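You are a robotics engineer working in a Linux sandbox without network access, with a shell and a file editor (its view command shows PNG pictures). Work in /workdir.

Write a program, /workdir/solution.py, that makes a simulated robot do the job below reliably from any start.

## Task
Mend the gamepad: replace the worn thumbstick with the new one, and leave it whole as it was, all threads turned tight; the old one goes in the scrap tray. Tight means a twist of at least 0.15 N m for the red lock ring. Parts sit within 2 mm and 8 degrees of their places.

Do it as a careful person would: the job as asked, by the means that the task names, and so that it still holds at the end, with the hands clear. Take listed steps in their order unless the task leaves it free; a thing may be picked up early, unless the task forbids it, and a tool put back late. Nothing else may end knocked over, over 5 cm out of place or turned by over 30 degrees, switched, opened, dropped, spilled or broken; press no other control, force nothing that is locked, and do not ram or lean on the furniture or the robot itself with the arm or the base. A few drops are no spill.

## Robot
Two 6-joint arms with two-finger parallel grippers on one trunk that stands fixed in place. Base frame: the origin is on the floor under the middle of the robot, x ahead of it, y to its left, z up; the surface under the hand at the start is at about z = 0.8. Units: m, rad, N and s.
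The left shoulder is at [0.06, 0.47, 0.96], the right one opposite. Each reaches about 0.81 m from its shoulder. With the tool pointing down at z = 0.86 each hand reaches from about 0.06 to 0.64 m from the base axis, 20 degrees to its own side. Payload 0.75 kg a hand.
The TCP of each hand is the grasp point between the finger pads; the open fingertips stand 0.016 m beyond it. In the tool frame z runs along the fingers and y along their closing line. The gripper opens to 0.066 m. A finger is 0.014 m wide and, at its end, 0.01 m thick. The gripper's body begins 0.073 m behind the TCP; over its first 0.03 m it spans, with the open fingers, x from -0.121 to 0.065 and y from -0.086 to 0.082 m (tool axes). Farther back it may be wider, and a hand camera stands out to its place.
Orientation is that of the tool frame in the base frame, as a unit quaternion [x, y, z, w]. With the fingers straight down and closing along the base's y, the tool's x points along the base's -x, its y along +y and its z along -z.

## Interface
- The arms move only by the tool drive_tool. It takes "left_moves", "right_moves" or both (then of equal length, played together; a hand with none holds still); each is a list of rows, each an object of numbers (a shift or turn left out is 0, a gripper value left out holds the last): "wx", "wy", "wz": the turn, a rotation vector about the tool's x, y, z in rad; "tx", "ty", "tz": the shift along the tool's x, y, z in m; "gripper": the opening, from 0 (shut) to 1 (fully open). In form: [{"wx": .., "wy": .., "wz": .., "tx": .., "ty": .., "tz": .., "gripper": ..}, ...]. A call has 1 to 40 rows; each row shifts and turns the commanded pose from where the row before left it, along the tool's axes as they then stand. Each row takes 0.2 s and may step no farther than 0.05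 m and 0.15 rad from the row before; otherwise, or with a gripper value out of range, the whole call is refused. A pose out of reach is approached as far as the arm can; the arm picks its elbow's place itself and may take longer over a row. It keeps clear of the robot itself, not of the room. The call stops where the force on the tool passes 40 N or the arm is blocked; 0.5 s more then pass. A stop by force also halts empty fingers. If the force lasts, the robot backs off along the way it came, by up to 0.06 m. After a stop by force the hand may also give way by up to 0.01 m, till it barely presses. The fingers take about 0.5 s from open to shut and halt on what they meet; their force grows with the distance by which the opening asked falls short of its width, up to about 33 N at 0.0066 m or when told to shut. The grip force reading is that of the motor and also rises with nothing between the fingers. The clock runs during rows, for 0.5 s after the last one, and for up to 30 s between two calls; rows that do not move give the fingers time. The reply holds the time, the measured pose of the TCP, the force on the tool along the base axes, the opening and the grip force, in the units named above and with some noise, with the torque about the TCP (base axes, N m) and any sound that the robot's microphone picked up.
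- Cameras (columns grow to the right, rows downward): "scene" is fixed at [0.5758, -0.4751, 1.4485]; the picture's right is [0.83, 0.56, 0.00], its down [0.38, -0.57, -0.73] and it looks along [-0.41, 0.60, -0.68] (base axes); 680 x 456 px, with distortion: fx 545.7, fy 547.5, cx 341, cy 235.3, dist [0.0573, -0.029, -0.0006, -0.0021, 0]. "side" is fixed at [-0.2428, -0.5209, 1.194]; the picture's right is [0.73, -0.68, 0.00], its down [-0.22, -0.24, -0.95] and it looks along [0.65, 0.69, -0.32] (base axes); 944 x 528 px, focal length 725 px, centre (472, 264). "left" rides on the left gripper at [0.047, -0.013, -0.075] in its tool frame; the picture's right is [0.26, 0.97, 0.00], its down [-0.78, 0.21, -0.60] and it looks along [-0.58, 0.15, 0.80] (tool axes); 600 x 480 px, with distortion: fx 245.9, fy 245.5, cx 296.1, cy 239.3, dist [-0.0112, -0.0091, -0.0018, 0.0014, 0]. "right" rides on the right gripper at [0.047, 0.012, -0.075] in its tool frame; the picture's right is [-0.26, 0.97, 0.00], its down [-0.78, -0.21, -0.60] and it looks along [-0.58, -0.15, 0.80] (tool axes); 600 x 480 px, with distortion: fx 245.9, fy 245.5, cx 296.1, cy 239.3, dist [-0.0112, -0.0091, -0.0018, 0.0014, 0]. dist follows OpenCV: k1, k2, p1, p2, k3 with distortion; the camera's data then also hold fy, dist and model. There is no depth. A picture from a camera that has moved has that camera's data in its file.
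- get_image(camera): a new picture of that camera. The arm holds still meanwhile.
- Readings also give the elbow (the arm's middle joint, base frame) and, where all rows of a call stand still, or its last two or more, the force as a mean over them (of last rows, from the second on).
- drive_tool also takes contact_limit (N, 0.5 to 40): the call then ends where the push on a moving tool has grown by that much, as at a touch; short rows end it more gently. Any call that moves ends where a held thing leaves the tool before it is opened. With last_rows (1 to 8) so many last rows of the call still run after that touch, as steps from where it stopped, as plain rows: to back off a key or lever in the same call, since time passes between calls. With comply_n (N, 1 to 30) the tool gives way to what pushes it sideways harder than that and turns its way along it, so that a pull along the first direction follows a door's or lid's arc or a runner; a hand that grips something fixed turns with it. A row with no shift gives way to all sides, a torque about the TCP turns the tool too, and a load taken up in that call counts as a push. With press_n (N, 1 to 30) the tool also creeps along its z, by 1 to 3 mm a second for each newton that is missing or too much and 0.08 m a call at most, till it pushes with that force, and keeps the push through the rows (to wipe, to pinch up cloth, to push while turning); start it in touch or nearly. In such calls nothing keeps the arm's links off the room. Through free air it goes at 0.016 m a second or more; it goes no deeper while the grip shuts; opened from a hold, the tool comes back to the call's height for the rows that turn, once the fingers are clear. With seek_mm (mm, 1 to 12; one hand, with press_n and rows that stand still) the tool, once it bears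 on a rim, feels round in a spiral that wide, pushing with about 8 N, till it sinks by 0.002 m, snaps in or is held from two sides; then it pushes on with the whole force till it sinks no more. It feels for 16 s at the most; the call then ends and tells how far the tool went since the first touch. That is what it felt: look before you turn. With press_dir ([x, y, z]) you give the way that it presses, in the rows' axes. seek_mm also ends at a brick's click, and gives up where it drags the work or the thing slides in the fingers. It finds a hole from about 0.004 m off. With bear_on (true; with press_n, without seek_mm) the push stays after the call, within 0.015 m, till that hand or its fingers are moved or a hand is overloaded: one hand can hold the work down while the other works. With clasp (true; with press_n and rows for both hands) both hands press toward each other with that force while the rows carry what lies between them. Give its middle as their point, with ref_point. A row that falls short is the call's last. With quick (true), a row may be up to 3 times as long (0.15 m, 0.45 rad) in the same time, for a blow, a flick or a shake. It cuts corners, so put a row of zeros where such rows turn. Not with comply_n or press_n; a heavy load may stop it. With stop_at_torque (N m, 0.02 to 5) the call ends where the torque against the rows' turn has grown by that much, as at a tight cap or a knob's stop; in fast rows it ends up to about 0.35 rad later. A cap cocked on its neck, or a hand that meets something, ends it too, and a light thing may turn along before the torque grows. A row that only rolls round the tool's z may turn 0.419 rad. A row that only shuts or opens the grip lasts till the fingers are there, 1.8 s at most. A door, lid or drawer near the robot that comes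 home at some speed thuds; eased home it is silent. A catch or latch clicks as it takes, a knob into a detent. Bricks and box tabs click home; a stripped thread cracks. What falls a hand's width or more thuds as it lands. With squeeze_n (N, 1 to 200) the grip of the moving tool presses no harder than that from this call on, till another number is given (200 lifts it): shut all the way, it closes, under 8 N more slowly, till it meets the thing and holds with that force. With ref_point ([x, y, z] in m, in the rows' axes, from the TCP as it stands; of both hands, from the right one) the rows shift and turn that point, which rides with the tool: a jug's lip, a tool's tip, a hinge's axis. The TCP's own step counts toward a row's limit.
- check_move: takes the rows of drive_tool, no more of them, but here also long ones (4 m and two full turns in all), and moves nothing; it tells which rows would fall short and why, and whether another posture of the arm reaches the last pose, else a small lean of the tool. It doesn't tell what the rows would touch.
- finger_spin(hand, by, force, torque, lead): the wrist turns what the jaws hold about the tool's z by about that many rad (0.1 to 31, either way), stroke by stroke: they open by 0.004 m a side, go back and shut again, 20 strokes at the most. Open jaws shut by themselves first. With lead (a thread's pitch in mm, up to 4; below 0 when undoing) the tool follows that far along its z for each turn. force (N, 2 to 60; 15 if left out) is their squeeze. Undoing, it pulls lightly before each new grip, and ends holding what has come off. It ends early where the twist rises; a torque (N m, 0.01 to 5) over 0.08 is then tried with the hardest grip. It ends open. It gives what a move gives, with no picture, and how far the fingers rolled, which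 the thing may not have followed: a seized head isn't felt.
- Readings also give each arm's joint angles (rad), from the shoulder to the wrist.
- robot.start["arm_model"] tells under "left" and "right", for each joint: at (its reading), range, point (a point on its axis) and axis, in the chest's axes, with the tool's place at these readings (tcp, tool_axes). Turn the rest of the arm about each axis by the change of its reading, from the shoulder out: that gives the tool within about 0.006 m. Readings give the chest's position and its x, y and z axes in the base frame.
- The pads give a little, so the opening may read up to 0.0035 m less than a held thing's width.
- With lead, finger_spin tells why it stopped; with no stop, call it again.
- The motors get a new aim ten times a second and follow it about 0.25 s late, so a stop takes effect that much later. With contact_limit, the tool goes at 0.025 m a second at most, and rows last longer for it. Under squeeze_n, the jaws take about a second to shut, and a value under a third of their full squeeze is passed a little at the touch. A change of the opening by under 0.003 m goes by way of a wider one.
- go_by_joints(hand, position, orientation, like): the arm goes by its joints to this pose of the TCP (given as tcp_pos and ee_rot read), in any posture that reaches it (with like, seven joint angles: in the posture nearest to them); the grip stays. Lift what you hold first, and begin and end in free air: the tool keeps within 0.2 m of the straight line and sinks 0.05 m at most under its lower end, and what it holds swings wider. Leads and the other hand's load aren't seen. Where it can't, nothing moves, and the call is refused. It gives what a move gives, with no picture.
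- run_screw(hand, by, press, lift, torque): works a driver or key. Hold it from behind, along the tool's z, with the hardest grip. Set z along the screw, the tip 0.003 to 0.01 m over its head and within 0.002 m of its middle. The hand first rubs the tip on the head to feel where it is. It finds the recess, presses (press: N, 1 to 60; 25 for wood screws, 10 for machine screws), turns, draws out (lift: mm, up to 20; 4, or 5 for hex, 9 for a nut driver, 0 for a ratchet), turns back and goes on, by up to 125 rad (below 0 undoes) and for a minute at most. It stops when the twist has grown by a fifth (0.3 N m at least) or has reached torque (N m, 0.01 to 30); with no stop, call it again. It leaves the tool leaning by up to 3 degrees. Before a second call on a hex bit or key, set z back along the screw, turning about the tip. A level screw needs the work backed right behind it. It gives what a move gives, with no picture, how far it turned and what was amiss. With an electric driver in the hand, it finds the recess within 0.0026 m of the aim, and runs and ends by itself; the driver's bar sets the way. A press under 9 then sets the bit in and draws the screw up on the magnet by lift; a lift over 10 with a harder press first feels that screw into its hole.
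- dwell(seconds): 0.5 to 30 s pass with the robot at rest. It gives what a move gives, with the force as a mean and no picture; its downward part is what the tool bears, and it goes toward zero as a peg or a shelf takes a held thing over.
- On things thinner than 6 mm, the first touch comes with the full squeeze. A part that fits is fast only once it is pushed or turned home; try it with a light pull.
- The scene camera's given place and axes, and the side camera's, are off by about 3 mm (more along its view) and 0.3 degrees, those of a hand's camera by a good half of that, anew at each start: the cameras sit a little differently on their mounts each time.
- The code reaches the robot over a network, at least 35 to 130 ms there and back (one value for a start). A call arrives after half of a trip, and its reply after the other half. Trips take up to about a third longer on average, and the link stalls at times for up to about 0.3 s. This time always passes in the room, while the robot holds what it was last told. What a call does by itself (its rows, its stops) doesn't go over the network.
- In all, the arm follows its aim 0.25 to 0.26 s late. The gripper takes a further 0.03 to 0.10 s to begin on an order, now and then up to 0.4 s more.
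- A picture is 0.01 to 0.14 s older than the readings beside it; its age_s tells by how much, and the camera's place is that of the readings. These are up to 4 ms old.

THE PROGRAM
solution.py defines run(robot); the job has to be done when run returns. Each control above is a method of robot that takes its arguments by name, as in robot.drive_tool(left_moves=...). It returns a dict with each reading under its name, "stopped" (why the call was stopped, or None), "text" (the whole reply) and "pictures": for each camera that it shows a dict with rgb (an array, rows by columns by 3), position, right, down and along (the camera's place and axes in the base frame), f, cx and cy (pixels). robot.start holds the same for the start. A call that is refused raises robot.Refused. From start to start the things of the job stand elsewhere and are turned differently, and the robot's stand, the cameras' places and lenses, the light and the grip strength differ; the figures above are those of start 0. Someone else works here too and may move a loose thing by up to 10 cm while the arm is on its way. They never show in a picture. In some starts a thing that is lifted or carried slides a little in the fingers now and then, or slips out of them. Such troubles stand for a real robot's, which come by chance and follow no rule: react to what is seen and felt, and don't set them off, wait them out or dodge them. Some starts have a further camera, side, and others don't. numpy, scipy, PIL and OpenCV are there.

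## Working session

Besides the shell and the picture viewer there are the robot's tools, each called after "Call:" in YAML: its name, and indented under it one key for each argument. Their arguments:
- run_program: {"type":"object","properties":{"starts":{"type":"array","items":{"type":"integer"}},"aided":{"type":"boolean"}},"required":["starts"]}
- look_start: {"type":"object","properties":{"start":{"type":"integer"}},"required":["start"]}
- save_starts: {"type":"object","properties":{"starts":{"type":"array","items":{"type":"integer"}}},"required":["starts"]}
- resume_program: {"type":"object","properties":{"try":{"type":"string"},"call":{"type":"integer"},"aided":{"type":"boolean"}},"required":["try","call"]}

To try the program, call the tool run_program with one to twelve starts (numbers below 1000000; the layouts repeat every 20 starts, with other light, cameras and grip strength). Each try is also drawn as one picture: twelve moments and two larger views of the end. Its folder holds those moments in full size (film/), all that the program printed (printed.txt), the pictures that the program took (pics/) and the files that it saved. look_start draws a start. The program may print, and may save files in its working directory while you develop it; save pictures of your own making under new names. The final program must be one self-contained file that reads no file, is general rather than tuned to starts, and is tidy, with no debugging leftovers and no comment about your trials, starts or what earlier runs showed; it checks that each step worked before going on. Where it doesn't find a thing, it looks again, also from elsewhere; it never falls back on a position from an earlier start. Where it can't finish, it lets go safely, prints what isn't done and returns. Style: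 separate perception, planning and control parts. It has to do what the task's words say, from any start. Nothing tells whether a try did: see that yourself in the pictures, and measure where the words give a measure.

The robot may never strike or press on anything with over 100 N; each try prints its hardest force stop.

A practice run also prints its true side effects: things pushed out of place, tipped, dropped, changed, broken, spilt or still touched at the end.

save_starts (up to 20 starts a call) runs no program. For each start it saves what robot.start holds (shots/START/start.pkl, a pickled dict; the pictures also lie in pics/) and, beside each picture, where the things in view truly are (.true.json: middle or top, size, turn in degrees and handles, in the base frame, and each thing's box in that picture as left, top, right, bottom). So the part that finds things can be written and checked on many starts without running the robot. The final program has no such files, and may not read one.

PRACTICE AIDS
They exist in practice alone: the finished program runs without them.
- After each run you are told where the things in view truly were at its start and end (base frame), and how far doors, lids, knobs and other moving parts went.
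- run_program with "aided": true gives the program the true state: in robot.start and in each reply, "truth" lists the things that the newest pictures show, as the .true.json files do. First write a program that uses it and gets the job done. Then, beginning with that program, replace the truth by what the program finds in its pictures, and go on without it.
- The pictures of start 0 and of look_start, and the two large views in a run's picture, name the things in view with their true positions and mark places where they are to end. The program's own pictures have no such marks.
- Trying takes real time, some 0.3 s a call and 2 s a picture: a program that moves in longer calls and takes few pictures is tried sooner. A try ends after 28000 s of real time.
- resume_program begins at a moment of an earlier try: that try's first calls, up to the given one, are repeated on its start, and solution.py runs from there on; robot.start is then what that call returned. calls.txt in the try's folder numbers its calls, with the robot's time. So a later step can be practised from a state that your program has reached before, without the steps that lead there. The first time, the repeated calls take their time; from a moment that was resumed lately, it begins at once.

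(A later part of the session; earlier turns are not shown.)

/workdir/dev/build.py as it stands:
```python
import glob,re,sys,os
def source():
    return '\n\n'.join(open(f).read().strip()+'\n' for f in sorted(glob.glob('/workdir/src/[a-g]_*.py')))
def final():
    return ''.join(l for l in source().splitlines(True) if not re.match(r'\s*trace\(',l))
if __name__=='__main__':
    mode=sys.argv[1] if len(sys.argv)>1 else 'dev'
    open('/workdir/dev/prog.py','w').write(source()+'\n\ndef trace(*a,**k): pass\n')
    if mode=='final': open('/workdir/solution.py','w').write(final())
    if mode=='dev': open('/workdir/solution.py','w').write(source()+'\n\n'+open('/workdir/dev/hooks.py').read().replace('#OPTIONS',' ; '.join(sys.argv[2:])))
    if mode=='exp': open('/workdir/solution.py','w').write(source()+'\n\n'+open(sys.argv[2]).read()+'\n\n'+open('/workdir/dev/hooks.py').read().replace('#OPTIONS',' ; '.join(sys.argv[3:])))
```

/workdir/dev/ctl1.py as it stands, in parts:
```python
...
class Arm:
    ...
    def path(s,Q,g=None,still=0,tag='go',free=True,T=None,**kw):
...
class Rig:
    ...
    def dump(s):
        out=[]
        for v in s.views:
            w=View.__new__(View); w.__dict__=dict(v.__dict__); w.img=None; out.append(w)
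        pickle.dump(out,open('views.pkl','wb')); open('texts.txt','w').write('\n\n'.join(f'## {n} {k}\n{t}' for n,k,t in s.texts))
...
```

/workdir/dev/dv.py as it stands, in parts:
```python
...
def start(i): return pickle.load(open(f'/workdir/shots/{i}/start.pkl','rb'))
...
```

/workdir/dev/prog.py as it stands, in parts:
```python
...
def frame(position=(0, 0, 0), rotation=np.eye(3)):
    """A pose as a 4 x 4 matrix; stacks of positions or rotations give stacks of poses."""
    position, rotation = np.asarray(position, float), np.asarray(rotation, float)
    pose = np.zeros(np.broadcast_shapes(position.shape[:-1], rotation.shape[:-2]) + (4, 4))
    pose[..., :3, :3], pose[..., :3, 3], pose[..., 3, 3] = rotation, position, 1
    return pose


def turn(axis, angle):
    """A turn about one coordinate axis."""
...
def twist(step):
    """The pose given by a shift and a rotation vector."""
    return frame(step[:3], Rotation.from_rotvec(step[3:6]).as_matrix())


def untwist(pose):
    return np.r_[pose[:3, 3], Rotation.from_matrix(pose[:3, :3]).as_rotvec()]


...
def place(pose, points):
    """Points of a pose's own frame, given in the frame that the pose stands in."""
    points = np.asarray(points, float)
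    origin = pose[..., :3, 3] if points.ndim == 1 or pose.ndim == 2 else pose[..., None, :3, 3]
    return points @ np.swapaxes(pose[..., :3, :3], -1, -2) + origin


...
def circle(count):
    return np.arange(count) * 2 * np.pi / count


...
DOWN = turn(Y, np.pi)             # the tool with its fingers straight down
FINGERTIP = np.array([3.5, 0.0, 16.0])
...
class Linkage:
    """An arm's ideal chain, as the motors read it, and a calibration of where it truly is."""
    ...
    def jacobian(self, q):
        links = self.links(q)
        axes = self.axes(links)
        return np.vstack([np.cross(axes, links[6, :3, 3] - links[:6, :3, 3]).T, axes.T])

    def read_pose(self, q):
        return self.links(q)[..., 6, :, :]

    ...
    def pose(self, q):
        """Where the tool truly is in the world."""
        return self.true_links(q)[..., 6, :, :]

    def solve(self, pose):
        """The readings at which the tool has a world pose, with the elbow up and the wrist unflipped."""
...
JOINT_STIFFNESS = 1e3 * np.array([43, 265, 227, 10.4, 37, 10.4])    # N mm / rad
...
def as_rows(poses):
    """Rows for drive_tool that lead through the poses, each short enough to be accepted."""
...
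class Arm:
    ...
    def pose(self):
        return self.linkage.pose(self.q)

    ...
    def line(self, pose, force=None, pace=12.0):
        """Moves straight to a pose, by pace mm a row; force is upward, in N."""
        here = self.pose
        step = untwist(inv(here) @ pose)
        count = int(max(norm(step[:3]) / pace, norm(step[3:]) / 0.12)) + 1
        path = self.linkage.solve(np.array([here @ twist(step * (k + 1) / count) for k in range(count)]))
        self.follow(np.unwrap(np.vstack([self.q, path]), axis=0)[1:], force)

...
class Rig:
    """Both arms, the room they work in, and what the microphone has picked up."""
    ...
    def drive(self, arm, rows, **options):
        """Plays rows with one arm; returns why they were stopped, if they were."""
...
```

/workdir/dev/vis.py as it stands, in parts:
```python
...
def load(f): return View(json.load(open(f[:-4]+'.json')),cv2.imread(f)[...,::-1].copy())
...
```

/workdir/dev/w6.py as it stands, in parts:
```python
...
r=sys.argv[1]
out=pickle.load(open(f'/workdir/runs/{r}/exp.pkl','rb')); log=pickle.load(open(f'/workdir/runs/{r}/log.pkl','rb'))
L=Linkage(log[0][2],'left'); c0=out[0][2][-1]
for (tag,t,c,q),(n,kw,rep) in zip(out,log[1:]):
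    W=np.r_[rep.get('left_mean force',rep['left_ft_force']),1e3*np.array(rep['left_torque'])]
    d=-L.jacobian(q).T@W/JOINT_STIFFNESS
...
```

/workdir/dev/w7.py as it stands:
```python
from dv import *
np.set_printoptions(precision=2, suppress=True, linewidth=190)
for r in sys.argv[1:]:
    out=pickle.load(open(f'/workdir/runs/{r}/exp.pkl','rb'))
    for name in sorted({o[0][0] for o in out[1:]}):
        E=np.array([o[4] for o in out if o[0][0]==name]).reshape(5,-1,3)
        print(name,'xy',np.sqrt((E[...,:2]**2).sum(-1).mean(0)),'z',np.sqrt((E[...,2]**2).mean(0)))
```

Call:
run_program:
  starts: [4,1,6]
  aided: true

```text
start 4: the program ran to its end; ended at 186 s after 181 calls; force stops 0; side effects: none; picture: runs/030_start4/film.png
truly, at the start (base frame, m): new thumbstick middle [0.342, -0.071, 0.82], turned -45.0 degrees; red lock ring middle [0.413, 0.071, 0.835], turned -90.0 degrees; black oval cover middle [0.413, 0.045, 0.837], turned -90.0 degrees; worn thumbstick middle [0.413, 0.071, 0.836], turned -90.0 degrees; pad scrap top [0.382, -0.203, 0.804], turned -90.0 degrees; scrap tray middle [0.382, -0.203, 0.811], turned -90.0 degrees; repair card middle [0.504, -0.16, 0.85], turned -90.0 degrees; spare part block middle [0.375, -0.107, 0.806], turned -90.0 degrees; white gamepad middle [0.417, 0.045, 0.826], turned -90.0 degrees; white trackball middle [0.497, 0.199, 0.818], turned -89.0 degrees; blue parts tray middle [0.497, 0.199, 0.808], turned -89.0 degrees; steel parts dish middle [0.65, -0.18, 0.821], turned -90.0 degrees; kitchen scale tare button middle [0.614, 0.285, 0.819], slid to -0.0 (shut 0.0, open 0.002); white battery cell middle [0.729, -0.05, 0.807], turned -90.0 degrees
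truly, at the end (base frame, m): new thumbstick middle [0.342, -0.071, 0.82], turned -45.0 degrees; red lock ring middle [0.413, 0.071, 0.835], turned -90.0 degrees; black oval cover middle [0.413, 0.045, 0.837], turned -90.0 degrees; worn thumbstick middle [0.413, 0.071, 0.836], turned -90.0 degrees; pad scrap top [0.382, -0.203, 0.804], turned -90.0 degrees; white gamepad middle [0.417, 0.045, 0.826], turned -90.0 degrees; white trackball middle [0.497, 0.199, 0.818], turned -89.0 degrees; blue parts tray middle [0.497, 0.199, 0.808], turned -89.0 degrees; scrap tray middle [0.382, -0.203, 0.811], turned -90.0 degrees; repair card middle [0.504, -0.16, 0.85], turned -90.0 degrees; spare part block middle [0.375, -0.107, 0.806], turned -90.0 degrees; kitchen scale tare button middle [0.614, 0.285, 0.819], slid to -0.0 (shut 0.0, open 0.002); steel parts dish middle [0.65, -0.18, 0.821], turned -90.0 degrees; grey resin ball cup middle [0.72, 0.17, 0.806], turned -90.0 degrees; top drawer middle [0.488, -0.02, 0.537], slid to 0.0 (shut 0.0, open 0.315); cell tester key middle [0.738, 0.042, 0.818], slid to -0.0 (shut 0.0, open 0.002)
truly, parts that move: kitchen scale tare button slides from 0 (shut) to 2 (open) mm: -0 at the start, -0 to -0 on the way, -0 at the end; cell tester key slides from 0 (shut) to 2 (open) mm: -0 at the start, -0 to -0 on the way, -0 at the end; top drawer slides from 0 (shut) to 315 (open) mm: 0 at the start, 0 to 0 on the way, 0 at the end
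calls 181 pics 0 real 237 cpu 4 sim 186.0

start 1: the program ran to its end; ended at 193 s after 181 calls; force stops 0; side effects: none; picture: runs/030_start1/film.png
truly, at the start (base frame, m): new thumbstick middle [0.22, -0.003, 0.82], turned -125.0 degrees; red lock ring middle [0.313, 0.121, 0.835], turned -90.0 degrees; black oval cover middle [0.313, 0.095, 0.837], turned -90.0 degrees; worn thumbstick middle [0.313, 0.121, 0.836], turned -90.0 degrees; pad scrap top [0.282, -0.153, 0.804], turned -90.0 degrees; spare part block middle [0.275, -0.057, 0.806], turned -90.0 degrees; repair card middle [0.404, -0.109, 0.85], turned -84.0 degrees; scrap tray middle [0.282, -0.153, 0.811], turned -90.0 degrees; white gamepad middle [0.317, 0.095, 0.826], turned -90.0 degrees; white trackball middle [0.333, 0.306, 0.818], turned -95.0 degrees; blue parts tray middle [0.333, 0.306, 0.808], turned -95.0 degrees; kitchen scale tare button middle [0.514, 0.335, 0.819], slid to -0.0 (shut 0.0, open 0.002); steel parts dish middle [0.55, -0.13, 0.821], turned -90.0 degrees; grey resin ball cup middle [0.62, 0.22, 0.806], turned -90.0 degrees; cell tester key middle [0.638, 0.092, 0.818], slid to -0.0 (shut 0.0, open 0.002); white battery cell middle [0.629, 0.0, 0.807], turned -90.0 degrees
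truly, at the end (base frame, m): new thumbstick middle [0.22, -0.003, 0.82], turned -125.0 degrees; red lock ring middle [0.313, 0.121, 0.835], turned -90.0 degrees; black oval cover middle [0.313, 0.095, 0.837], turned -90.0 degrees; worn thumbstick middle [0.313, 0.121, 0.836], turned -90.0 degrees; pad scrap top [0.282, -0.153, 0.804], turned -90.0 degrees; white gamepad middle [0.317, 0.095, 0.826], turned -90.0 degrees; white trackball middle [0.333, 0.306, 0.818], turned -95.0 degrees; blue parts tray middle [0.333, 0.306, 0.808], turned -95.0 degrees; spare part block middle [0.275, -0.057, 0.806], turned -90.0 degrees; repair card middle [0.404, -0.109, 0.85], turned -84.0 degrees; kitchen scale tare button middle [0.514, 0.335, 0.819], slid to -0.0 (shut 0.0, open 0.002); scrap tray middle [0.282, -0.153, 0.811], turned -90.0 degrees; cell tester key middle [0.638, 0.092, 0.818], slid to -0.0 (shut 0.0, open 0.002); grey resin ball cup middle [0.62, 0.22, 0.806], turned -90.0 degrees; white battery cell middle [0.629, 0.0, 0.807], turned -90.0 degrees; cell tester middle [0.66, 0.12, 0.814], turned -90.0 degrees
truly, parts that move: kitchen scale tare button slides from 0 (shut) to 2 (open) mm: -0 at the start, -0 to -0 on the way, -0 at the end; cell tester key slides from 0 (shut) to 2 (open) mm: -0 at the start, -0 to -0 on the way, -0 at the end
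calls 181 pics 0 real 248 cpu 4 sim 193.0

start 6: the program ran to its end; ended at 185 s after 181 calls; force stops 0; side effects: none; picture: runs/030_start6/film.png
truly, at the start (base frame, m): new thumbstick middle [0.279, 0.014, 0.82], turned -87.0 degrees; red lock ring middle [0.363, 0.021, 0.835], turned -90.0 degrees; black oval cover middle [0.363, -0.005, 0.837], turned -90.0 degrees; worn thumbstick middle [0.363, 0.021, 0.836], turned -90.0 degrees; pad scrap top [0.332, -0.253, 0.804], turned -90.0 degrees; white gamepad middle [0.367, -0.005, 0.826], turned -90.0 degrees; white trackball middle [0.404, 0.183, 0.818], turned -71.0 degrees; blue parts tray middle [0.404, 0.183, 0.808], turned -71.0 degrees; spare part block middle [0.325, -0.157, 0.806], turned -90.0 degrees; repair card middle [0.453, -0.21, 0.85], turned -87.0 degrees; scrap tray middle [0.332, -0.253, 0.811], turned -90.0 degrees; kitchen scale tare button middle [0.564, 0.235, 0.819], slid to -0.0 (shut 0.0, open 0.002); steel parts dish middle [0.6, -0.23, 0.821], turned -90.0 degrees
truly, at the end (base frame, m): new thumbstick middle [0.279, 0.014, 0.82], turned -87.0 degrees; red lock ring middle [0.363, 0.021, 0.835], turned -90.0 degrees; black oval cover middle [0.363, -0.005, 0.837], turned -90.0 degrees; worn thumbstick middle [0.363, 0.021, 0.836], turned -90.0 degrees; pad scrap top [0.332, -0.253, 0.804], turned -90.0 degrees; white trackball middle [0.404, 0.183, 0.818], turned -71.0 degrees; blue parts tray middle [0.404, 0.183, 0.808], turned -71.0 degrees; white gamepad middle [0.367, -0.005, 0.826], turned -90.0 degrees; kitchen scale tare button middle [0.564, 0.235, 0.819], slid to -0.0 (shut 0.0, open 0.002); spare part block middle [0.325, -0.157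, 0.806], turned -90.0 degrees; repair card middle [0.453, -0.21, 0.85], turned -87.0 degrees; scrap tray middle [0.332, -0.253, 0.811], turned -90.0 degrees; grey resin ball cup middle [0.67, 0.12, 0.806], turned -90.0 degrees; kitchen scale middle [0.65, 0.29, 0.809], turned -90.0 degrees; cell tester key middle [0.688, -0.008, 0.818], slid to -0.0 (shut 0.0, open 0.002); sprung contact middle [0.719, 0.045, 0.824], slid to -0.0 (shut 0.0, open 0.005)
truly, parts that move: kitchen scale tare button slides from 0 (shut) to 2 (open) mm: -0 at the start, -0 to -0 on the way, -0 at the end; cell tester key slides from 0 (shut) to 2 (open) mm: -0 at the start, -0 to -0 on the way, -0 at the end; sprung contact slides from 0 (shut) to 5 (open) mm: -0 at the start, -0 to -0 on the way, -0 at the end
calls 181 pics 0 real 228 cpu 5 sim 184.8
```

```bash
cd /workdir/dev; python w7.py 030_start4 030_start1 030_start6
```

```text
A xy [1.33 1.43 1.3  1.2  1.06 1.07 0.98 0.88 0.81] z [2.3  1.71 1.52 1.48 1.36 1.02 1.02 0.93 0.86]
B xy [1.64 1.76 1.79 1.48 1.56 1.38 1.35 1.25 1.08] z [1.77 1.67 1.19 1.   0.97 0.88 0.91 0.81 0.73]
C xy [0.94 0.82 0.72 0.66 0.54 0.56 0.58 0.57 0.62] z [1.84 1.55 1.58 1.4  1.1  1.05 0.98 0.96 0.9 ]
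D xy [1.39 1.54 1.89 1.17 0.93 0.98 1.33 1.24 0.87] z [1.91 1.87 1.58 0.57 1.14 1.29 1.19 1.23 1.28]
A xy [0.61 0.77 0.84 0.95 0.87 0.84 0.76 0.74 0.71] z [1.73 1.64 1.44 1.4  1.3  1.1  1.08 0.99 0.98]
B xy [1.67 1.53 1.55 1.59 1.49 1.42 1.11 1.09 1.11] z [1.11 0.93 0.98 0.71 0.6  0.64 0.88 0.81 1.  ]
C xy [1.14 1.09 0.94 0.93 1.1  1.17 0.87 0.95 0.75] z [2.01 1.76 1.57 1.42 1.72 1.3  1.47 1.31 0.75]
D xy [1.09 1.07 0.98 0.95 0.7  0.75 1.17 0.83 1.02] z [1.44 1.53 1.32 1.06 1.05 0.85 0.83 0.52 1.07]
A xy [1.04 1.14 0.96 0.87 0.78 0.73 0.63 0.63 0.67] z [1.83 2.   1.93 1.82 1.7  1.57 1.43 1.38 1.62]
B xy [0.84 1.02 0.5  0.54 0.73 0.61 0.52 0.42 0.37] z [1.54 1.62 1.8  1.64 1.41 1.31 1.19 1.11 0.94]
C xy [1.57 0.91 1.02 0.82 1.13 0.96 0.91 0.87 0.9 ] z [2.57 1.76 1.26 1.27 1.21 1.17 1.02 0.59 0.52]
D xy [1.68 1.48 1.07 1.14 1.7  0.92 0.84 1.02 0.91] z [2.   1.64 1.32 1.28 1.4  1.43 1.36 1.29 1.24]
```

```bash
cd /workdir/dev; cat > w8.py <<'E'
from dv import *
def scat(x,y,xl,yl,title):
    im=np.full((330,330,3),255,np.uint8)
    f=lambda a,b:(int(165+a/xl*160),int(165-b/yl*160))
    for k in range(-40,41,5):
        cv2.line(im,f(k,-yl),f(k,yl),(225,225,225) if k else (120,120,120)); cv2.line(im,f(-xl,k),f(xl,k),(225,225,225) if k else (120,120,120))
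    for a,b in zip(x,y): cv2.circle(im,f(a,b),1,(200,0,0),-1)
    cv2.putText(im,title,(4,14),0,.45,(0,0,0)); return im
ims=[]
for r in ['029_start4','030_start4','030_start1']:
    out=pickle.load(open(f'/workdir/runs/{r}/exp.pkl','rb')); log=pickle.load(open(f'/workdir/runs/{r}/log.pkl','rb'))
    L=Linkage(log[0][2],'left'); A=[];D=[]
    for o,(n,kw,rep) in zip(out,log[1:]):
        c=o[2][-1] if o[2].ndim==2 else o[2]; q=o[3]
        W=np.r_[rep.get('left_mean force',rep['left_ft_force']),1e3*np.array(rep['left_torque'])]
        D.append(-L.jacobian(q).T@W/JOINT_STIFFNESS*1e3); A.append((c-q)*1e3)
    A=np.array(A);D=np.array(D)
    ims+=[scat(A[:,1],D[:,1],28,14,r+' shoulder'),scat(A[:,2],D[:,2],28,14,'elbow'),scat(A[:,4],D[:,4],28,40,'wrist'),scat(D[:,1],D[:,2],14,14,'d1 vs d2')]
    X_=np.c_[A[:,[0,1,2,4]],np.ones(len(A))]
    for j in (1,2,4):
        b=np.linalg.lstsq(X_,D[:,j],rcond=None)[0]; print(r,j,b,(D[:,j]-X_@b).std())
cv2.imwrite('/workdir/pics/sc.png',np.vstack([np.hstack(ims[i:i+4]) for i in (0,4,8)]))
E
python w8.py
```

```text
029_start4 1 [ 0.08  0.17  0.37  0.43 -0.02] 1.5562259368008329
029_start4 2 [ 0.28 -0.38  0.83  1.38 -0.87] 3.91358777435743
029_start4 4 [ 0.71 -2.26  2.47  4.67 -3.79] 11.512757246806121
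030_start4 1 [-0.03  0.17  0.36  0.2   0.18] 1.4733858846025571
030_start4 2 [-0.17 -0.34  0.75  0.64 -0.53] 4.092173653399196
030_start4 4 [-0.75 -2.1   2.32  2.62 -3.88] 12.698646248899596
030_start1 1 [0.02 0.18 0.48 0.33 0.54] 1.5566207142784025
030_start1 2 [ 0.14 -0.33  1.    0.96 -0.2 ] 3.9937809626187275
030_start1 4 [ 0.49 -2.09  2.99  3.49 -2.15] 12.277265080183627
```

View /workdir/pics/sc.png

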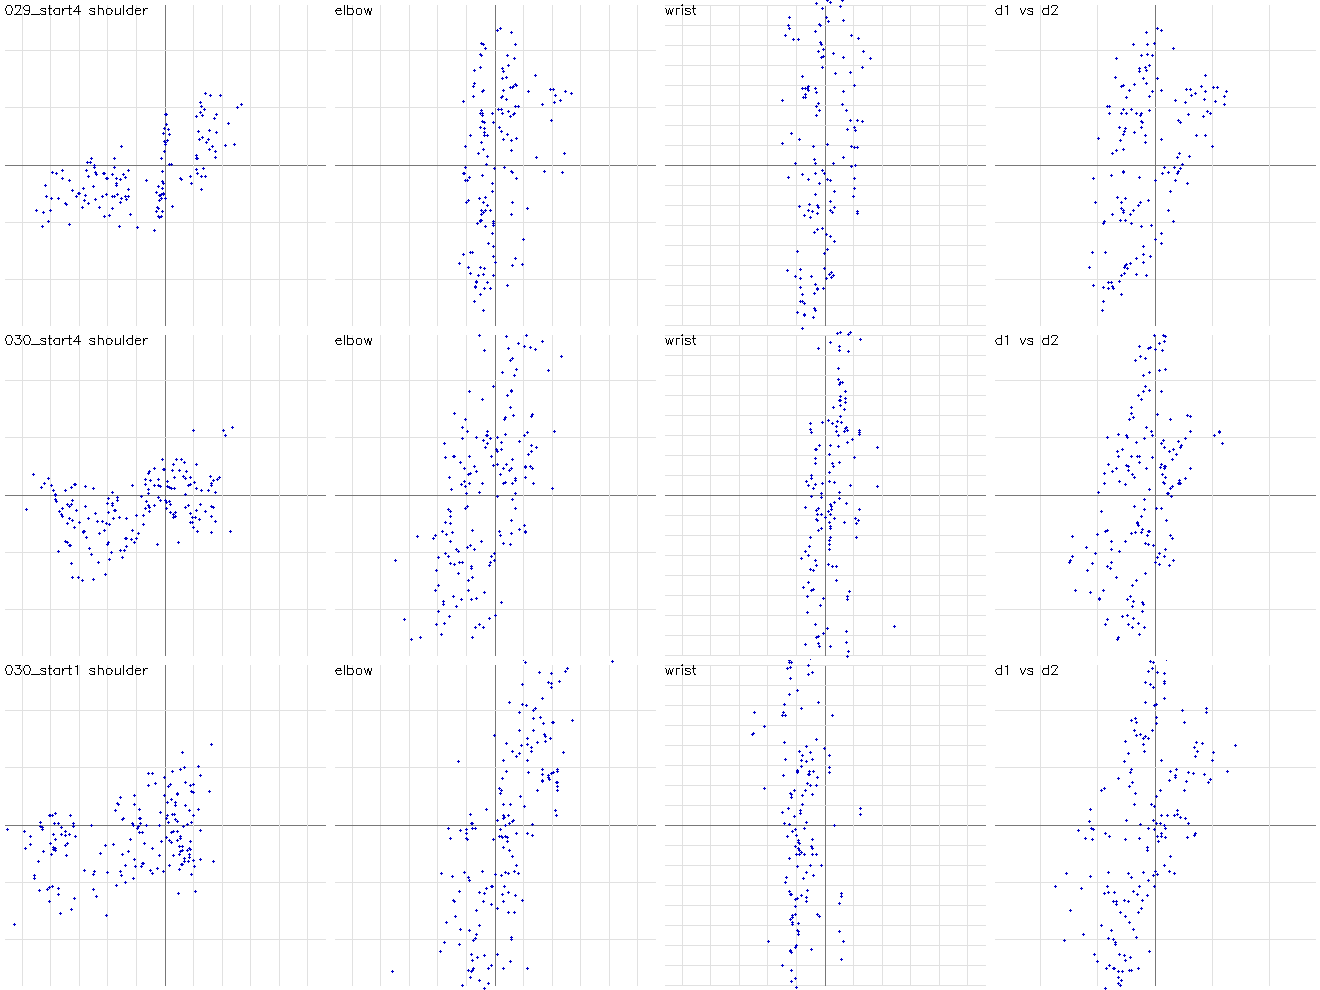

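```bash
cd /workdir; cat > dev/exp5.py <<'E'
def run(robot):
    import pickle
    rig=Rig(robot); out=[]
    rng=np.random.default_rng(int(robot.start['left_tcp_pos'][0]*1e4))
    arm=rig.left; L=arm.linkage
    leads=np.array([[-3,-21,-6,-2,-7,-4],[3,7,11,3,2,1]])*1e-3
    def go(path,tag,T,relax,couple=0,learn=0.4):
        q0=arm.q; way=np.clip((path[-1]-q0)/1e-3,-1,1); mid=leads.mean(0); lead=mid+way*(leads[1]-leads[0])/2
        cross=couple*(lead[1]-mid[1])*np.array([0,0,-0.3,0,0.2,0])
        cmds=[q+lead+cross for q in path]
        if relax: cmds+=[cmds[-1],path[-1]+mid]
        rig.drive(arm,as_rows(L.read_pose(np.array([arm.command]+cmds)))); arm.command=cmds[-1]
        out.append((tag,q0,cmds[-1],arm.q.copy(),place(arm.pose,FINGERTIP)-place(T,FINGERTIP),path[-1],lead+cross))
        for k,s in enumerate((-1,1)): leads[k]+=learn*np.clip(path[-1]-arm.q,-0.004,0.004)*(way*s>0.9)
    def line(pose,tag,pace=8,relax=True):
        here=arm.pose; step=untwist(inv(here)@pose); count=int(max(norm(step[:3])/pace,norm(step[3:])/0.12))+1
        go(L.solve(np.array([here@twist(step*(k+1)/count) for k in range(count)])),tag,pose,relax)
    def nudge(pose,tag,js,rows,relax,couple=0):
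        J=L.jacobian(arm.q); tip=place(arm.pose,FINGERTIP); J3=J[:3]+np.cross(J[3:].T,tip-arm.pose[:3,3]).T
        d=np.zeros(6); d[js]=np.linalg.solve(J3[np.ix_(rows,js)],(place(pose,FINGERTIP)-tip)[rows])
        go([arm.q+d],tag,pose,relax,couple)
    P=frame((363,120,885))@turn(Z,np.pi/2)@DOWN
    line(P,'in',30)
    for k in range(5):
        for name in 'ABC':
            T=frame(rng.normal(size=3)*(6,6,3)+(0,0,8))@P
            line(T,name+'0')
            for j in range(4): nudge(T,name,[0,4],[0,1],name=='A')
            for j in range(5):
                T[2,3]=arm.pose[2,3]-2.5
                if name=='C': nudge(T,name,[0,1,2],[0,1,2],False)
                else: nudge(T,name,[0,1,4],[0,1,2],False,name=='A')
    pickle.dump(out,open('exp.pkl','wb'))
E
python dev/build.py exp dev/exp5.py
```

```text
(no output)
```

Call:
run_program:
  starts: [4,6]
  aided: true

```text
start 4: the program ran to its end; ended at 142 s after 151 calls; force stops 0; side effects: none; picture: runs/031_start4/film.png
truly, at the start (base frame, m): new thumbstick middle [0.342, -0.071, 0.82], turned -45.0 degrees; red lock ring middle [0.413, 0.071, 0.835], turned -90.0 degrees; black oval cover middle [0.413, 0.045, 0.837], turned -90.0 degrees; worn thumbstick middle [0.413, 0.071, 0.836], turned -90.0 degrees; pad scrap top [0.382, -0.203, 0.804], turned -90.0 degrees; scrap tray middle [0.382, -0.203, 0.811], turned -90.0 degrees; repair card middle [0.504, -0.16, 0.85], turned -90.0 degrees; spare part block middle [0.375, -0.107, 0.806], turned -90.0 degrees; white gamepad middle [0.417, 0.045, 0.826], turned -90.0 degrees; white trackball middle [0.497, 0.199, 0.818], turned -89.0 degrees; blue parts tray middle [0.497, 0.199, 0.808], turned -89.0 degrees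; steel parts dish middle [0.65, -0.18, 0.821], turned -90.0 degrees; kitchen scale tare button middle [0.614, 0.285, 0.819], slid to -0.0 (shut 0.0, open 0.002); white battery cell middle [0.729, -0.05, 0.807], turned -90.0 degrees
truly, at the end (base frame, m): new thumbstick middle [0.342, -0.071, 0.82], turned -45.0 degrees; red lock ring middle [0.413, 0.071, 0.835], turned -90.0 degrees; black oval cover middle [0.413, 0.045, 0.837], turned -90.0 degrees; worn thumbstick middle [0.413, 0.071, 0.836], turned -90.0 degrees; pad scrap top [0.382, -0.203, 0.804], turned -90.0 degrees; white gamepad middle [0.417, 0.045, 0.826], turned -90.0 degrees; white trackball middle [0.497, 0.199, 0.818], turned -89.0 degrees; blue parts tray middle [0.497, 0.199, 0.808], turned -89.0 degrees; scrap tray middle [0.382, -0.203, 0.811], turned -90.0 degrees; spare part block middle [0.375, -0.107, 0.806], turned -90.0 degrees; repair card middle [0.504, -0.16, 0.85], turned -90.0 degrees; kitchen scale tare button middle [0.614, 0.285, 0.819], slid to -0.0 (shut 0.0, open 0.002); steel parts dish middle [0.65, -0.18, 0.821], turned -90.0 degrees; grey resin ball cup middle [0.72, 0.17, 0.806], turned -90.0 degrees; top drawer middle [0.488, -0.02, 0.537], slid to 0.0 (shut 0.0, open 0.315); cell tester key middle [0.738, 0.042, 0.818], slid to -0.0 (shut 0.0, open 0.002)
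truly, parts that move: kitchen scale tare button slides from 0 (shut) to 2 (open) mm: -0 at the start, -0 to -0 on the way, -0 at the end; cell tester key slides from 0 (shut) to 2 (open) mm: -0 at the start, -0 to -0 on the way, -0 at the end; top drawer slides from 0 (shut) to 315 (open) mm: 0 at the start, 0 to 0 on the way, 0 at the end
calls 151 pics 0 real 201 cpu 3 sim 142.3

start 6: the program ran to its end; ended at 141 s after 151 calls; force stops 0; side effects: none; picture: runs/031_start6/film.png
truly, at the start (base frame, m): new thumbstick middle [0.279, 0.014, 0.82], turned -87.0 degrees; red lock ring middle [0.363, 0.021, 0.835], turned -90.0 degrees; black oval cover middle [0.363, -0.005, 0.837], turned -90.0 degrees; worn thumbstick middle [0.363, 0.021, 0.836], turned -90.0 degrees; pad scrap top [0.332, -0.253, 0.804], turned -90.0 degrees; white gamepad middle [0.367, -0.005, 0.826], turned -90.0 degrees; white trackball middle [0.404, 0.183, 0.818], turned -71.0 degrees; blue parts tray middle [0.404, 0.183, 0.808], turned -71.0 degrees; spare part block middle [0.325, -0.157, 0.806], turned -90.0 degrees; repair card middle [0.453, -0.21, 0.85], turned -87.0 degrees; scrap tray middle [0.332, -0.253, 0.811], turned -90.0 degrees; kitchen scale tare button middle [0.564, 0.235, 0.819], slid to -0.0 (shut 0.0, open 0.002); steel parts dish middle [0.6, -0.23, 0.821], turned -90.0 degrees
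truly, at the end (base frame, m): new thumbstick middle [0.279, 0.014, 0.82], turned -87.0 degrees; red lock ring middle [0.363, 0.021, 0.835], turned -90.0 degrees; black oval cover middle [0.363, -0.005, 0.837], turned -90.0 degrees; worn thumbstick middle [0.363, 0.021, 0.836], turned -90.0 degrees; pad scrap top [0.332, -0.253, 0.804], turned -90.0 degrees; white trackball middle [0.404, 0.183, 0.818], turned -71.0 degrees; blue parts tray middle [0.404, 0.183, 0.808], turned -71.0 degrees; white gamepad middle [0.367, -0.005, 0.826], turned -90.0 degrees; kitchen scale tare button middle [0.564, 0.235, 0.819], slid to -0.0 (shut 0.0, open 0.002); spare part block middle [0.325, -0.157, 0.806], turned -90.0 degrees; grey resin ball cup middle [0.67, 0.12, 0.806], turned -90.0 degrees; repair card middle [0.453, -0.21, 0.85], turned -87.0 degrees; scrap tray middle [0.332, -0.253, 0.811], turned -90.0 degrees; kitchen scale middle [0.65, 0.29, 0.809], turned -90.0 degrees; cell tester key middle [0.688, -0.008, 0.818], slid to -0.0 (shut 0.0, open 0.002); sprung contact middle [0.719, 0.045, 0.824], slid to -0.0 (shut 0.0, open 0.005)
truly, parts that move: kitchen scale tare button slides from 0 (shut) to 2 (open) mm: -0 at the start, -0 to -0 on the way, -0 at the end; cell tester key slides from 0 (shut) to 2 (open) mm: -0 at the start, -0 to -0 on the way, -0 at the end; sprung contact slides from 0 (shut) to 5 (open) mm: -0 at the start, -0 to -0 on the way, -0 at the end
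calls 151 pics 0 real 194 cpu 3 sim 140.6
```

```bash
cd /workdir/dev; python w7.py 031_start4 031_start6; python - <<'E'
from dv import *
np.set_printoptions(precision=1, suppress=True, linewidth=190)
out=pickle.load(open(f'/workdir/runs/031_start4/exp.pkl','rb'))
for tag,q0,c,q,e,g,lead in out[31:91]: print(f'{tag:3}','want',(g-q0)[[0,1,2,4]]*1e3,'got',(q-q0)[[0,1,2,4]]*1e3,'lead',lead[[0,1,2,4]]*1e3,'e',e)
E
```

```text
A xy [1.19 0.81 0.48 0.33 0.33 0.84 1.14 0.99 0.89 0.6 ] z [0.79 0.77 0.85 0.92 1.08 1.37 0.83 0.99 1.16 0.75]
B xy [1.16 0.97 1.05 0.87 0.75 1.54 0.51 0.83 0.99 0.88] z [1.32 1.32 1.18 1.16 1.17 1.47 0.98 1.04 1.28 0.49]
C xy [1.11 0.82 0.83 0.59 0.77 0.52 1.25 1.07 1.89 0.83] z [0.81 0.66 0.63 0.74 0.85 1.03 1.33 0.44 0.96 1.05]
A xy [1.07 1.11 0.72 0.69 0.88 0.83 0.61 0.83 0.85 0.48] z [0.42 0.37 0.45 0.46 0.46 0.46 1.35 0.75 0.93 0.93]
B xy [1.09 0.65 0.53 0.56 0.41 1.06 0.51 0.67 0.49 0.92] z [1.04 1.03 1.08 1.06 0.94 1.77 0.81 1.33 0.48 1.05]
C xy [1.02 0.66 0.51 0.72 0.25 0.81 0.65 0.5  0.48 0.69] z [0.68 0.78 0.87 0.86 0.92 0.9  1.09 0.93 0.7  0.61]
A0  want [  1.  -11.7 -34.8  40.1] got [ -0.3 -15.7 -30.5  37. ] lead [  3.3 -21.   -7.6   1.7] e [0.2 0.7 0.7]
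A   want [ 1.3  0.   0.  -1.9] got [-0.6 -0.  -0.  -8.3] lead [ 3.9 -4.3 -0.1 -6.5] e [ 1.4 -0.7  0.7]
A   want [1.2 0.  0.  6.4] got [ 1.6 -0.6  0.4  4.6] lead [ 4.6 -4.3 -0.1  3. ] e [ 0.1 -0.3  0.9]
A   want [-0.3  0.   0.   1.4] got [ 0.5 -0.2  0.2  1.3] lead [ 0.9 -4.3 -0.1  3.7] e [-0.2 -0.1  0.9]
A   want [-0.5  0.   0.  -0.2] got [-0.2 -0.3  0.4 -0.3] lead [ 0.5 -4.3 -0.1 -1.6] e [-0.2 -0.1  0.9]
A   want [-0.4  5.4  0.  -2.2] got [ 0.1  7.6 -0.7 -4.9] lead [ 0.7 10.7 -4.6 -1.9] e [ 0.2 -0.7 -0.8]
A   want [-0.7  5.3  0.   0.9] got [ 0.6  9.2 -0.3  8.7] lead [-0.1  9.9 -4.5  6.2] e [-1.4  1.3 -1.7]
A   want [ -0.5   5.3   0.  -10.9] got [ -0.    7.6  -0.7 -12.6] lead [ 0.5  8.3 -4.3 -1.1] e [-0.  -0.5 -0.9]
A   want [-0.8  5.3  0.  -0.5] got [-1.8  9.9 -1.  -3. ] lead [-0.3  7.4 -4.1  1.2] e [ 0.8  0.1 -1.9]
A   want [ 1.4  5.2  0.  -0.1] got [ 0.   8.3 -1.1  1.6] lead [ 4.5  5.8 -3.9  2.3] e [ 0.2  0.6 -1.1]
B0  want [ 18.4 -27.2  10.4  -5.9] got [ 19.  -22.5   6.7  -5.1] lead [  5.  -19.4   9.   -3.2] e [-0.2 -0.9 -1.2]
B   want [-1.5  0.   0.   2.8] got [-1.4  0.  -0.1  6.9] lead [-0.9 -8.2  0.6  3.7] e [-0.5  0.7 -1.2]
B   want [ 0.2  0.   0.  -4. ] got [-0.1 -0.4 -0.   1.5] lead [ 2.6 -8.2  0.6 -3.5] e [-0.7  0.9 -1. ]
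B   want [ 0.2  0.   0.  -5.3] got [-0.   0.  -0.4 -0. ] lead [ 2.5 -8.2  0.6 -5.1] e [-0.6  0.8 -0.9]
B   want [ 0.2  0.   0.  -4.7] got [-0.1 -0.7 -0.2 -6.2] lead [ 2.6 -8.2  0.6 -6.7] e [ 0.3 -0.3 -0.5]
B   want [-0.   5.3  0.  -0.1] got [ 0.6  2.   0.1 -4.2] lead [ 1.9  4.6  0.6 -2.3] e [ 0.7 -0.9  1.5]
B   want [-0.   5.3  0.   3.2] got [-0.4  1.2  0.8  0.3] lead [1.8 5.9 0.6 2.1] e [ 0.5 -0.5  1.7]
B   want [0.2 5.3 0.  1.1] got [ 0.1  9.3 -0.1  5.6] lead [2.5 7.5 0.6 3.2] e [-0.9  1.  -1.9]
B   want [-0.   5.2  0.  -8.4] got [  0.5   4.3  -0.8 -13.9] lead [ 1.8  5.9  0.6 -6.1] e [ 0.9 -1.3  0.7]
B   want [-0.4  5.3  0.   4.8] got [0.1 4.8 0.6 4.9] lead [0.8 6.3 0.6 1.6] e [-0.4 -0.1  0.1]
C0  want [-12.4 -47.2  27.1   3. ] got [-16.8 -46.1  23.1   9.3] lead [ -1.  -21.   10.4   1.6] e [1.1 1.2 0.6]
C   want [ 3.5  0.   0.  -0.7] got [ 2.   0.5 -0.8 -1.1] lead [ 4.8 -7.5  1.4 -3.8] e [0.7 0.2 0.6]
C   want [1.4 0.  0.  1.6] got [ 1.5 -0.4  0.4 -0.9] lead [ 5.4 -7.5  1.4  0. ] e [ 0.3 -0.3  0.7]
C   want [-0.1  0.   0.   2. ] got [ 0.1  0.1 -0.9  1.1] lead [ 2.9 -7.5  1.4  1. ] e [ 0.2 -0.4  0.9]
C   want [-0.2  0.   0.   2.1] got [0. 0. 0. 0.] lead [ 2.5 -7.5  1.4  1.3] e [ 0.2 -0.4  0.9]
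C   want [-0.2  5.3  0.1  0. ] got [ 0.7  4.5 -0.2  2.9] lead [ 2.5  6.5  2.3 -1.2] e [-0.5  0.2  0.5]
C   want [-0.5  7.3 -3.3  0. ] got [  0.2  10.9 -14.3   4.8] lead [ 1.8  6.8 -9.2 -1.2] e [ 1.2 -1.9  1.4]
C   want [-0.8  1.4  6.5  0. ] got [-0.1  1.4  9.   0.4] lead [ 1.1  5.4 12.  -1.2] e [-0.8  0.5 -0.6]
C   want [-0.5  8.2 -4.9  0. ] got [  0.2  14.6 -19.8   6.3] lead [ 1.8  5.4 -7.6 -1.2] e [ 1.6 -2.5  1.1]
C   want [-0.8 -0.1  9.   0. ] got [-0.1 -0.2  5.1  0.5] lead [ 1.2 -9.8 11.  -1.2] e [ 0.5 -1.1  1.1]
A0  want [ 30.4   3.4 -19.7 -10.9] got [ 33.1   0.6 -13.6 -15. ] lead [ 5.4  3.8 -6.  -4.5] e [-0.9  0.3 -0.4]
A   want [-1.1  0.   0.  -3.9] got [-0.3 -0.3 -0.2 -5.3] lead [ 0.6 -8.3  2.5 -2.9] e [-0.2 -0.6 -0.2]
A   want [-1.1  0.   0.   1.8] got [-0.  -0.1 -0.   0.9] lead [ 0.3 -8.3  2.5  2.2] e [-0.3 -0.5 -0.1]
A   want [-1.2  0.   0.   1. ] got [-1.8  0.6  0.4 -0.4] lead [-0.1 -8.3  2.5  2.6] e [ 0.4  0.2 -0.5]
A   want [0.8 0.  0.  0.5] got [ 0.1 -0.3  0.1  0.2] lead [ 4.  -8.3  2.5  1.9] e [ 0.3  0.2 -0.4]
A   want [ 0.7  5.3  0.  -1.8] got [ 0.6  0.   0.4 -6.1] lead [ 3.6  4.9 -1.5  0.3] e [ 0.8 -0.9  2.4]
A   want [0.1 5.3 0.  3.6] got [-0.1  4.5 -0.6 10.9] lead [ 2.4  6.5 -1.7  5.9] e [-0.7  1.1  0.5]
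A   want [ 0.3  5.3  0.  -8.3] got [-0.1  4.3 -0.   0.3] lead [ 2.8  6.8 -1.8  2.1] e [-1.   1.4  0.4]
A   want [  0.2   5.3   0.  -10.4] got [ 0.3  6.  -0.5 -4.3] lead [ 2.6  7.2 -1.8  0.5] e [-0.9  0.9 -0.2]
A   want [-0.2  5.2  0.  -8.1] got [-0.1  4.6  0.  -5.5] lead [ 1.7  6.9 -1.8 -1.1] e [-0.3  0.4  0.3]
B0  want [-10.5 -51.2  34.1   8.3] got [ -8.4 -48.4  35.8   5.8] lead [  0.1 -21.5  12.6   1.5] e [-0.4 -0.  -1.8]
B   want [-0.8  0.   0.  -1.2] got [-1.8  0.5 -0.2 -8.3] lead [-0.1 -7.7  2.1 -5. ] e [ 1.3 -1.  -1.9]
B   want [0.7 0.  0.  7.3] got [-0.  -1.   0.2  5.3] lead [ 3.6 -7.7  2.1  2.5] e [ 0.7  0.  -1.6]
B   want [1.3 0.  0.  2. ] got [-0.2 -0.2 -0.   0.1] lead [ 4.3 -7.7  2.1  3.3] e [ 0.7  0.  -1.5]
B   want [1.3 0.  0.  2. ] got [ 0.7 -0.1  0.1 -0. ] lead [ 4.9 -7.7  2.1  4.1] e [ 0.3 -0.3 -1.5]
B   want [ 0.2  5.4  0.  -0.1] got [ 0.7  4.3 -0.6 -1.7] lead [2.6 7.2 2.1 0.5] e [ 0.3 -0.6  0.7]
B   want [-0.3  5.3  0.   0.9] got [ 0.2  7.3 -0.1  1.4] lead [1.5 7.6 2.1 4.4] e [-0.3  0.1 -0.9]
B   want [-0.2  5.3  0.  -3.5] got [ 0.3  6.4  0.5 -1.6] lead [ 1.5  6.8  2.1 -3.4] e [-0.5  0.4 -0.6]
B   want [-0.3  5.3  0.  -5.4] got [-0.1  4.4 -0.6 -7.4] lead [ 1.4  6.4  2.1 -4.1] e [ 0.4 -0.6  0.6]
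B   want [-0.1  5.3  0.   1.1] got [0.2 5.  0.4 5. ] lead [1.8 6.7 2.1 4.9] e [-0.8  0.6  0. ]
C0  want [-33.8 -27.7   4.9   1.7] got [-31.5 -28.9   7.8   1.7] lead [ -0.7 -22.6  11.9   3.3] e [-1.1  0.2 -0.3]
C   want [-1.6  0.   0.  -4. ] got [-2.   0.7 -1.3 -5.1] lead [-1.6 -7.6  1.6 -3.3] e [ 0.6 -0.2 -0.2]
C   want [0.7 0.  0.  2.7] got [ 2.7 -1.5  1.9  5.6] lead [ 4.1 -7.6  1.6  3.3] e [-1.4  0.2 -0.1]
C   want [-2.   0.   0.  -5.1] got [-1.1  0.3 -1.3 -2.8] lead [-1.5 -7.6  1.6 -2.9] e [-0.6 -0.3  0.1]
C   want [-1.4  0.   0.  -0.5] got [-0.2 -0.   0.   0. ] lead [-1.8 -7.6  1.6 -2.4] e [-0.5 -0.2  0.1]
C   want [-1.1  6.6 -2.1  0. ] got [ 0.3  3.8 -1.2 -0.1] lead [-2.3  6.8 -7.6 -0.8] e [-0.4 -0.3  1.1]
C   want [-1.1  6.4 -1.7  0. ] got [-2.1  2.6 -1.   0.2] lead [-2.8  8.  -8.  -0.8] e [0.4 0.3 1.6]
C   want [ 1.1  6.3 -1.5  0. ] got [ 4.6  9.6 -4.9  0.2] lead [ 5.1  9.5 -8.3 -0.8] e [-0.8 -1.7 -0.6]
C   want [-3.6  4.7  1.1  0. ] got [-0.   3.9  8.3 -1.1] lead [-2.4  8.2 10.7 -0.8] e [-2.6  0.6 -1.6]
C   want [-3.4 10.8 -9.3  0. ] got [-3.6  9.3 -8.  -1.9] lead [-3.9  8.5 -6.9 -0.8] e [ 0.1 -0.   0.3]
```

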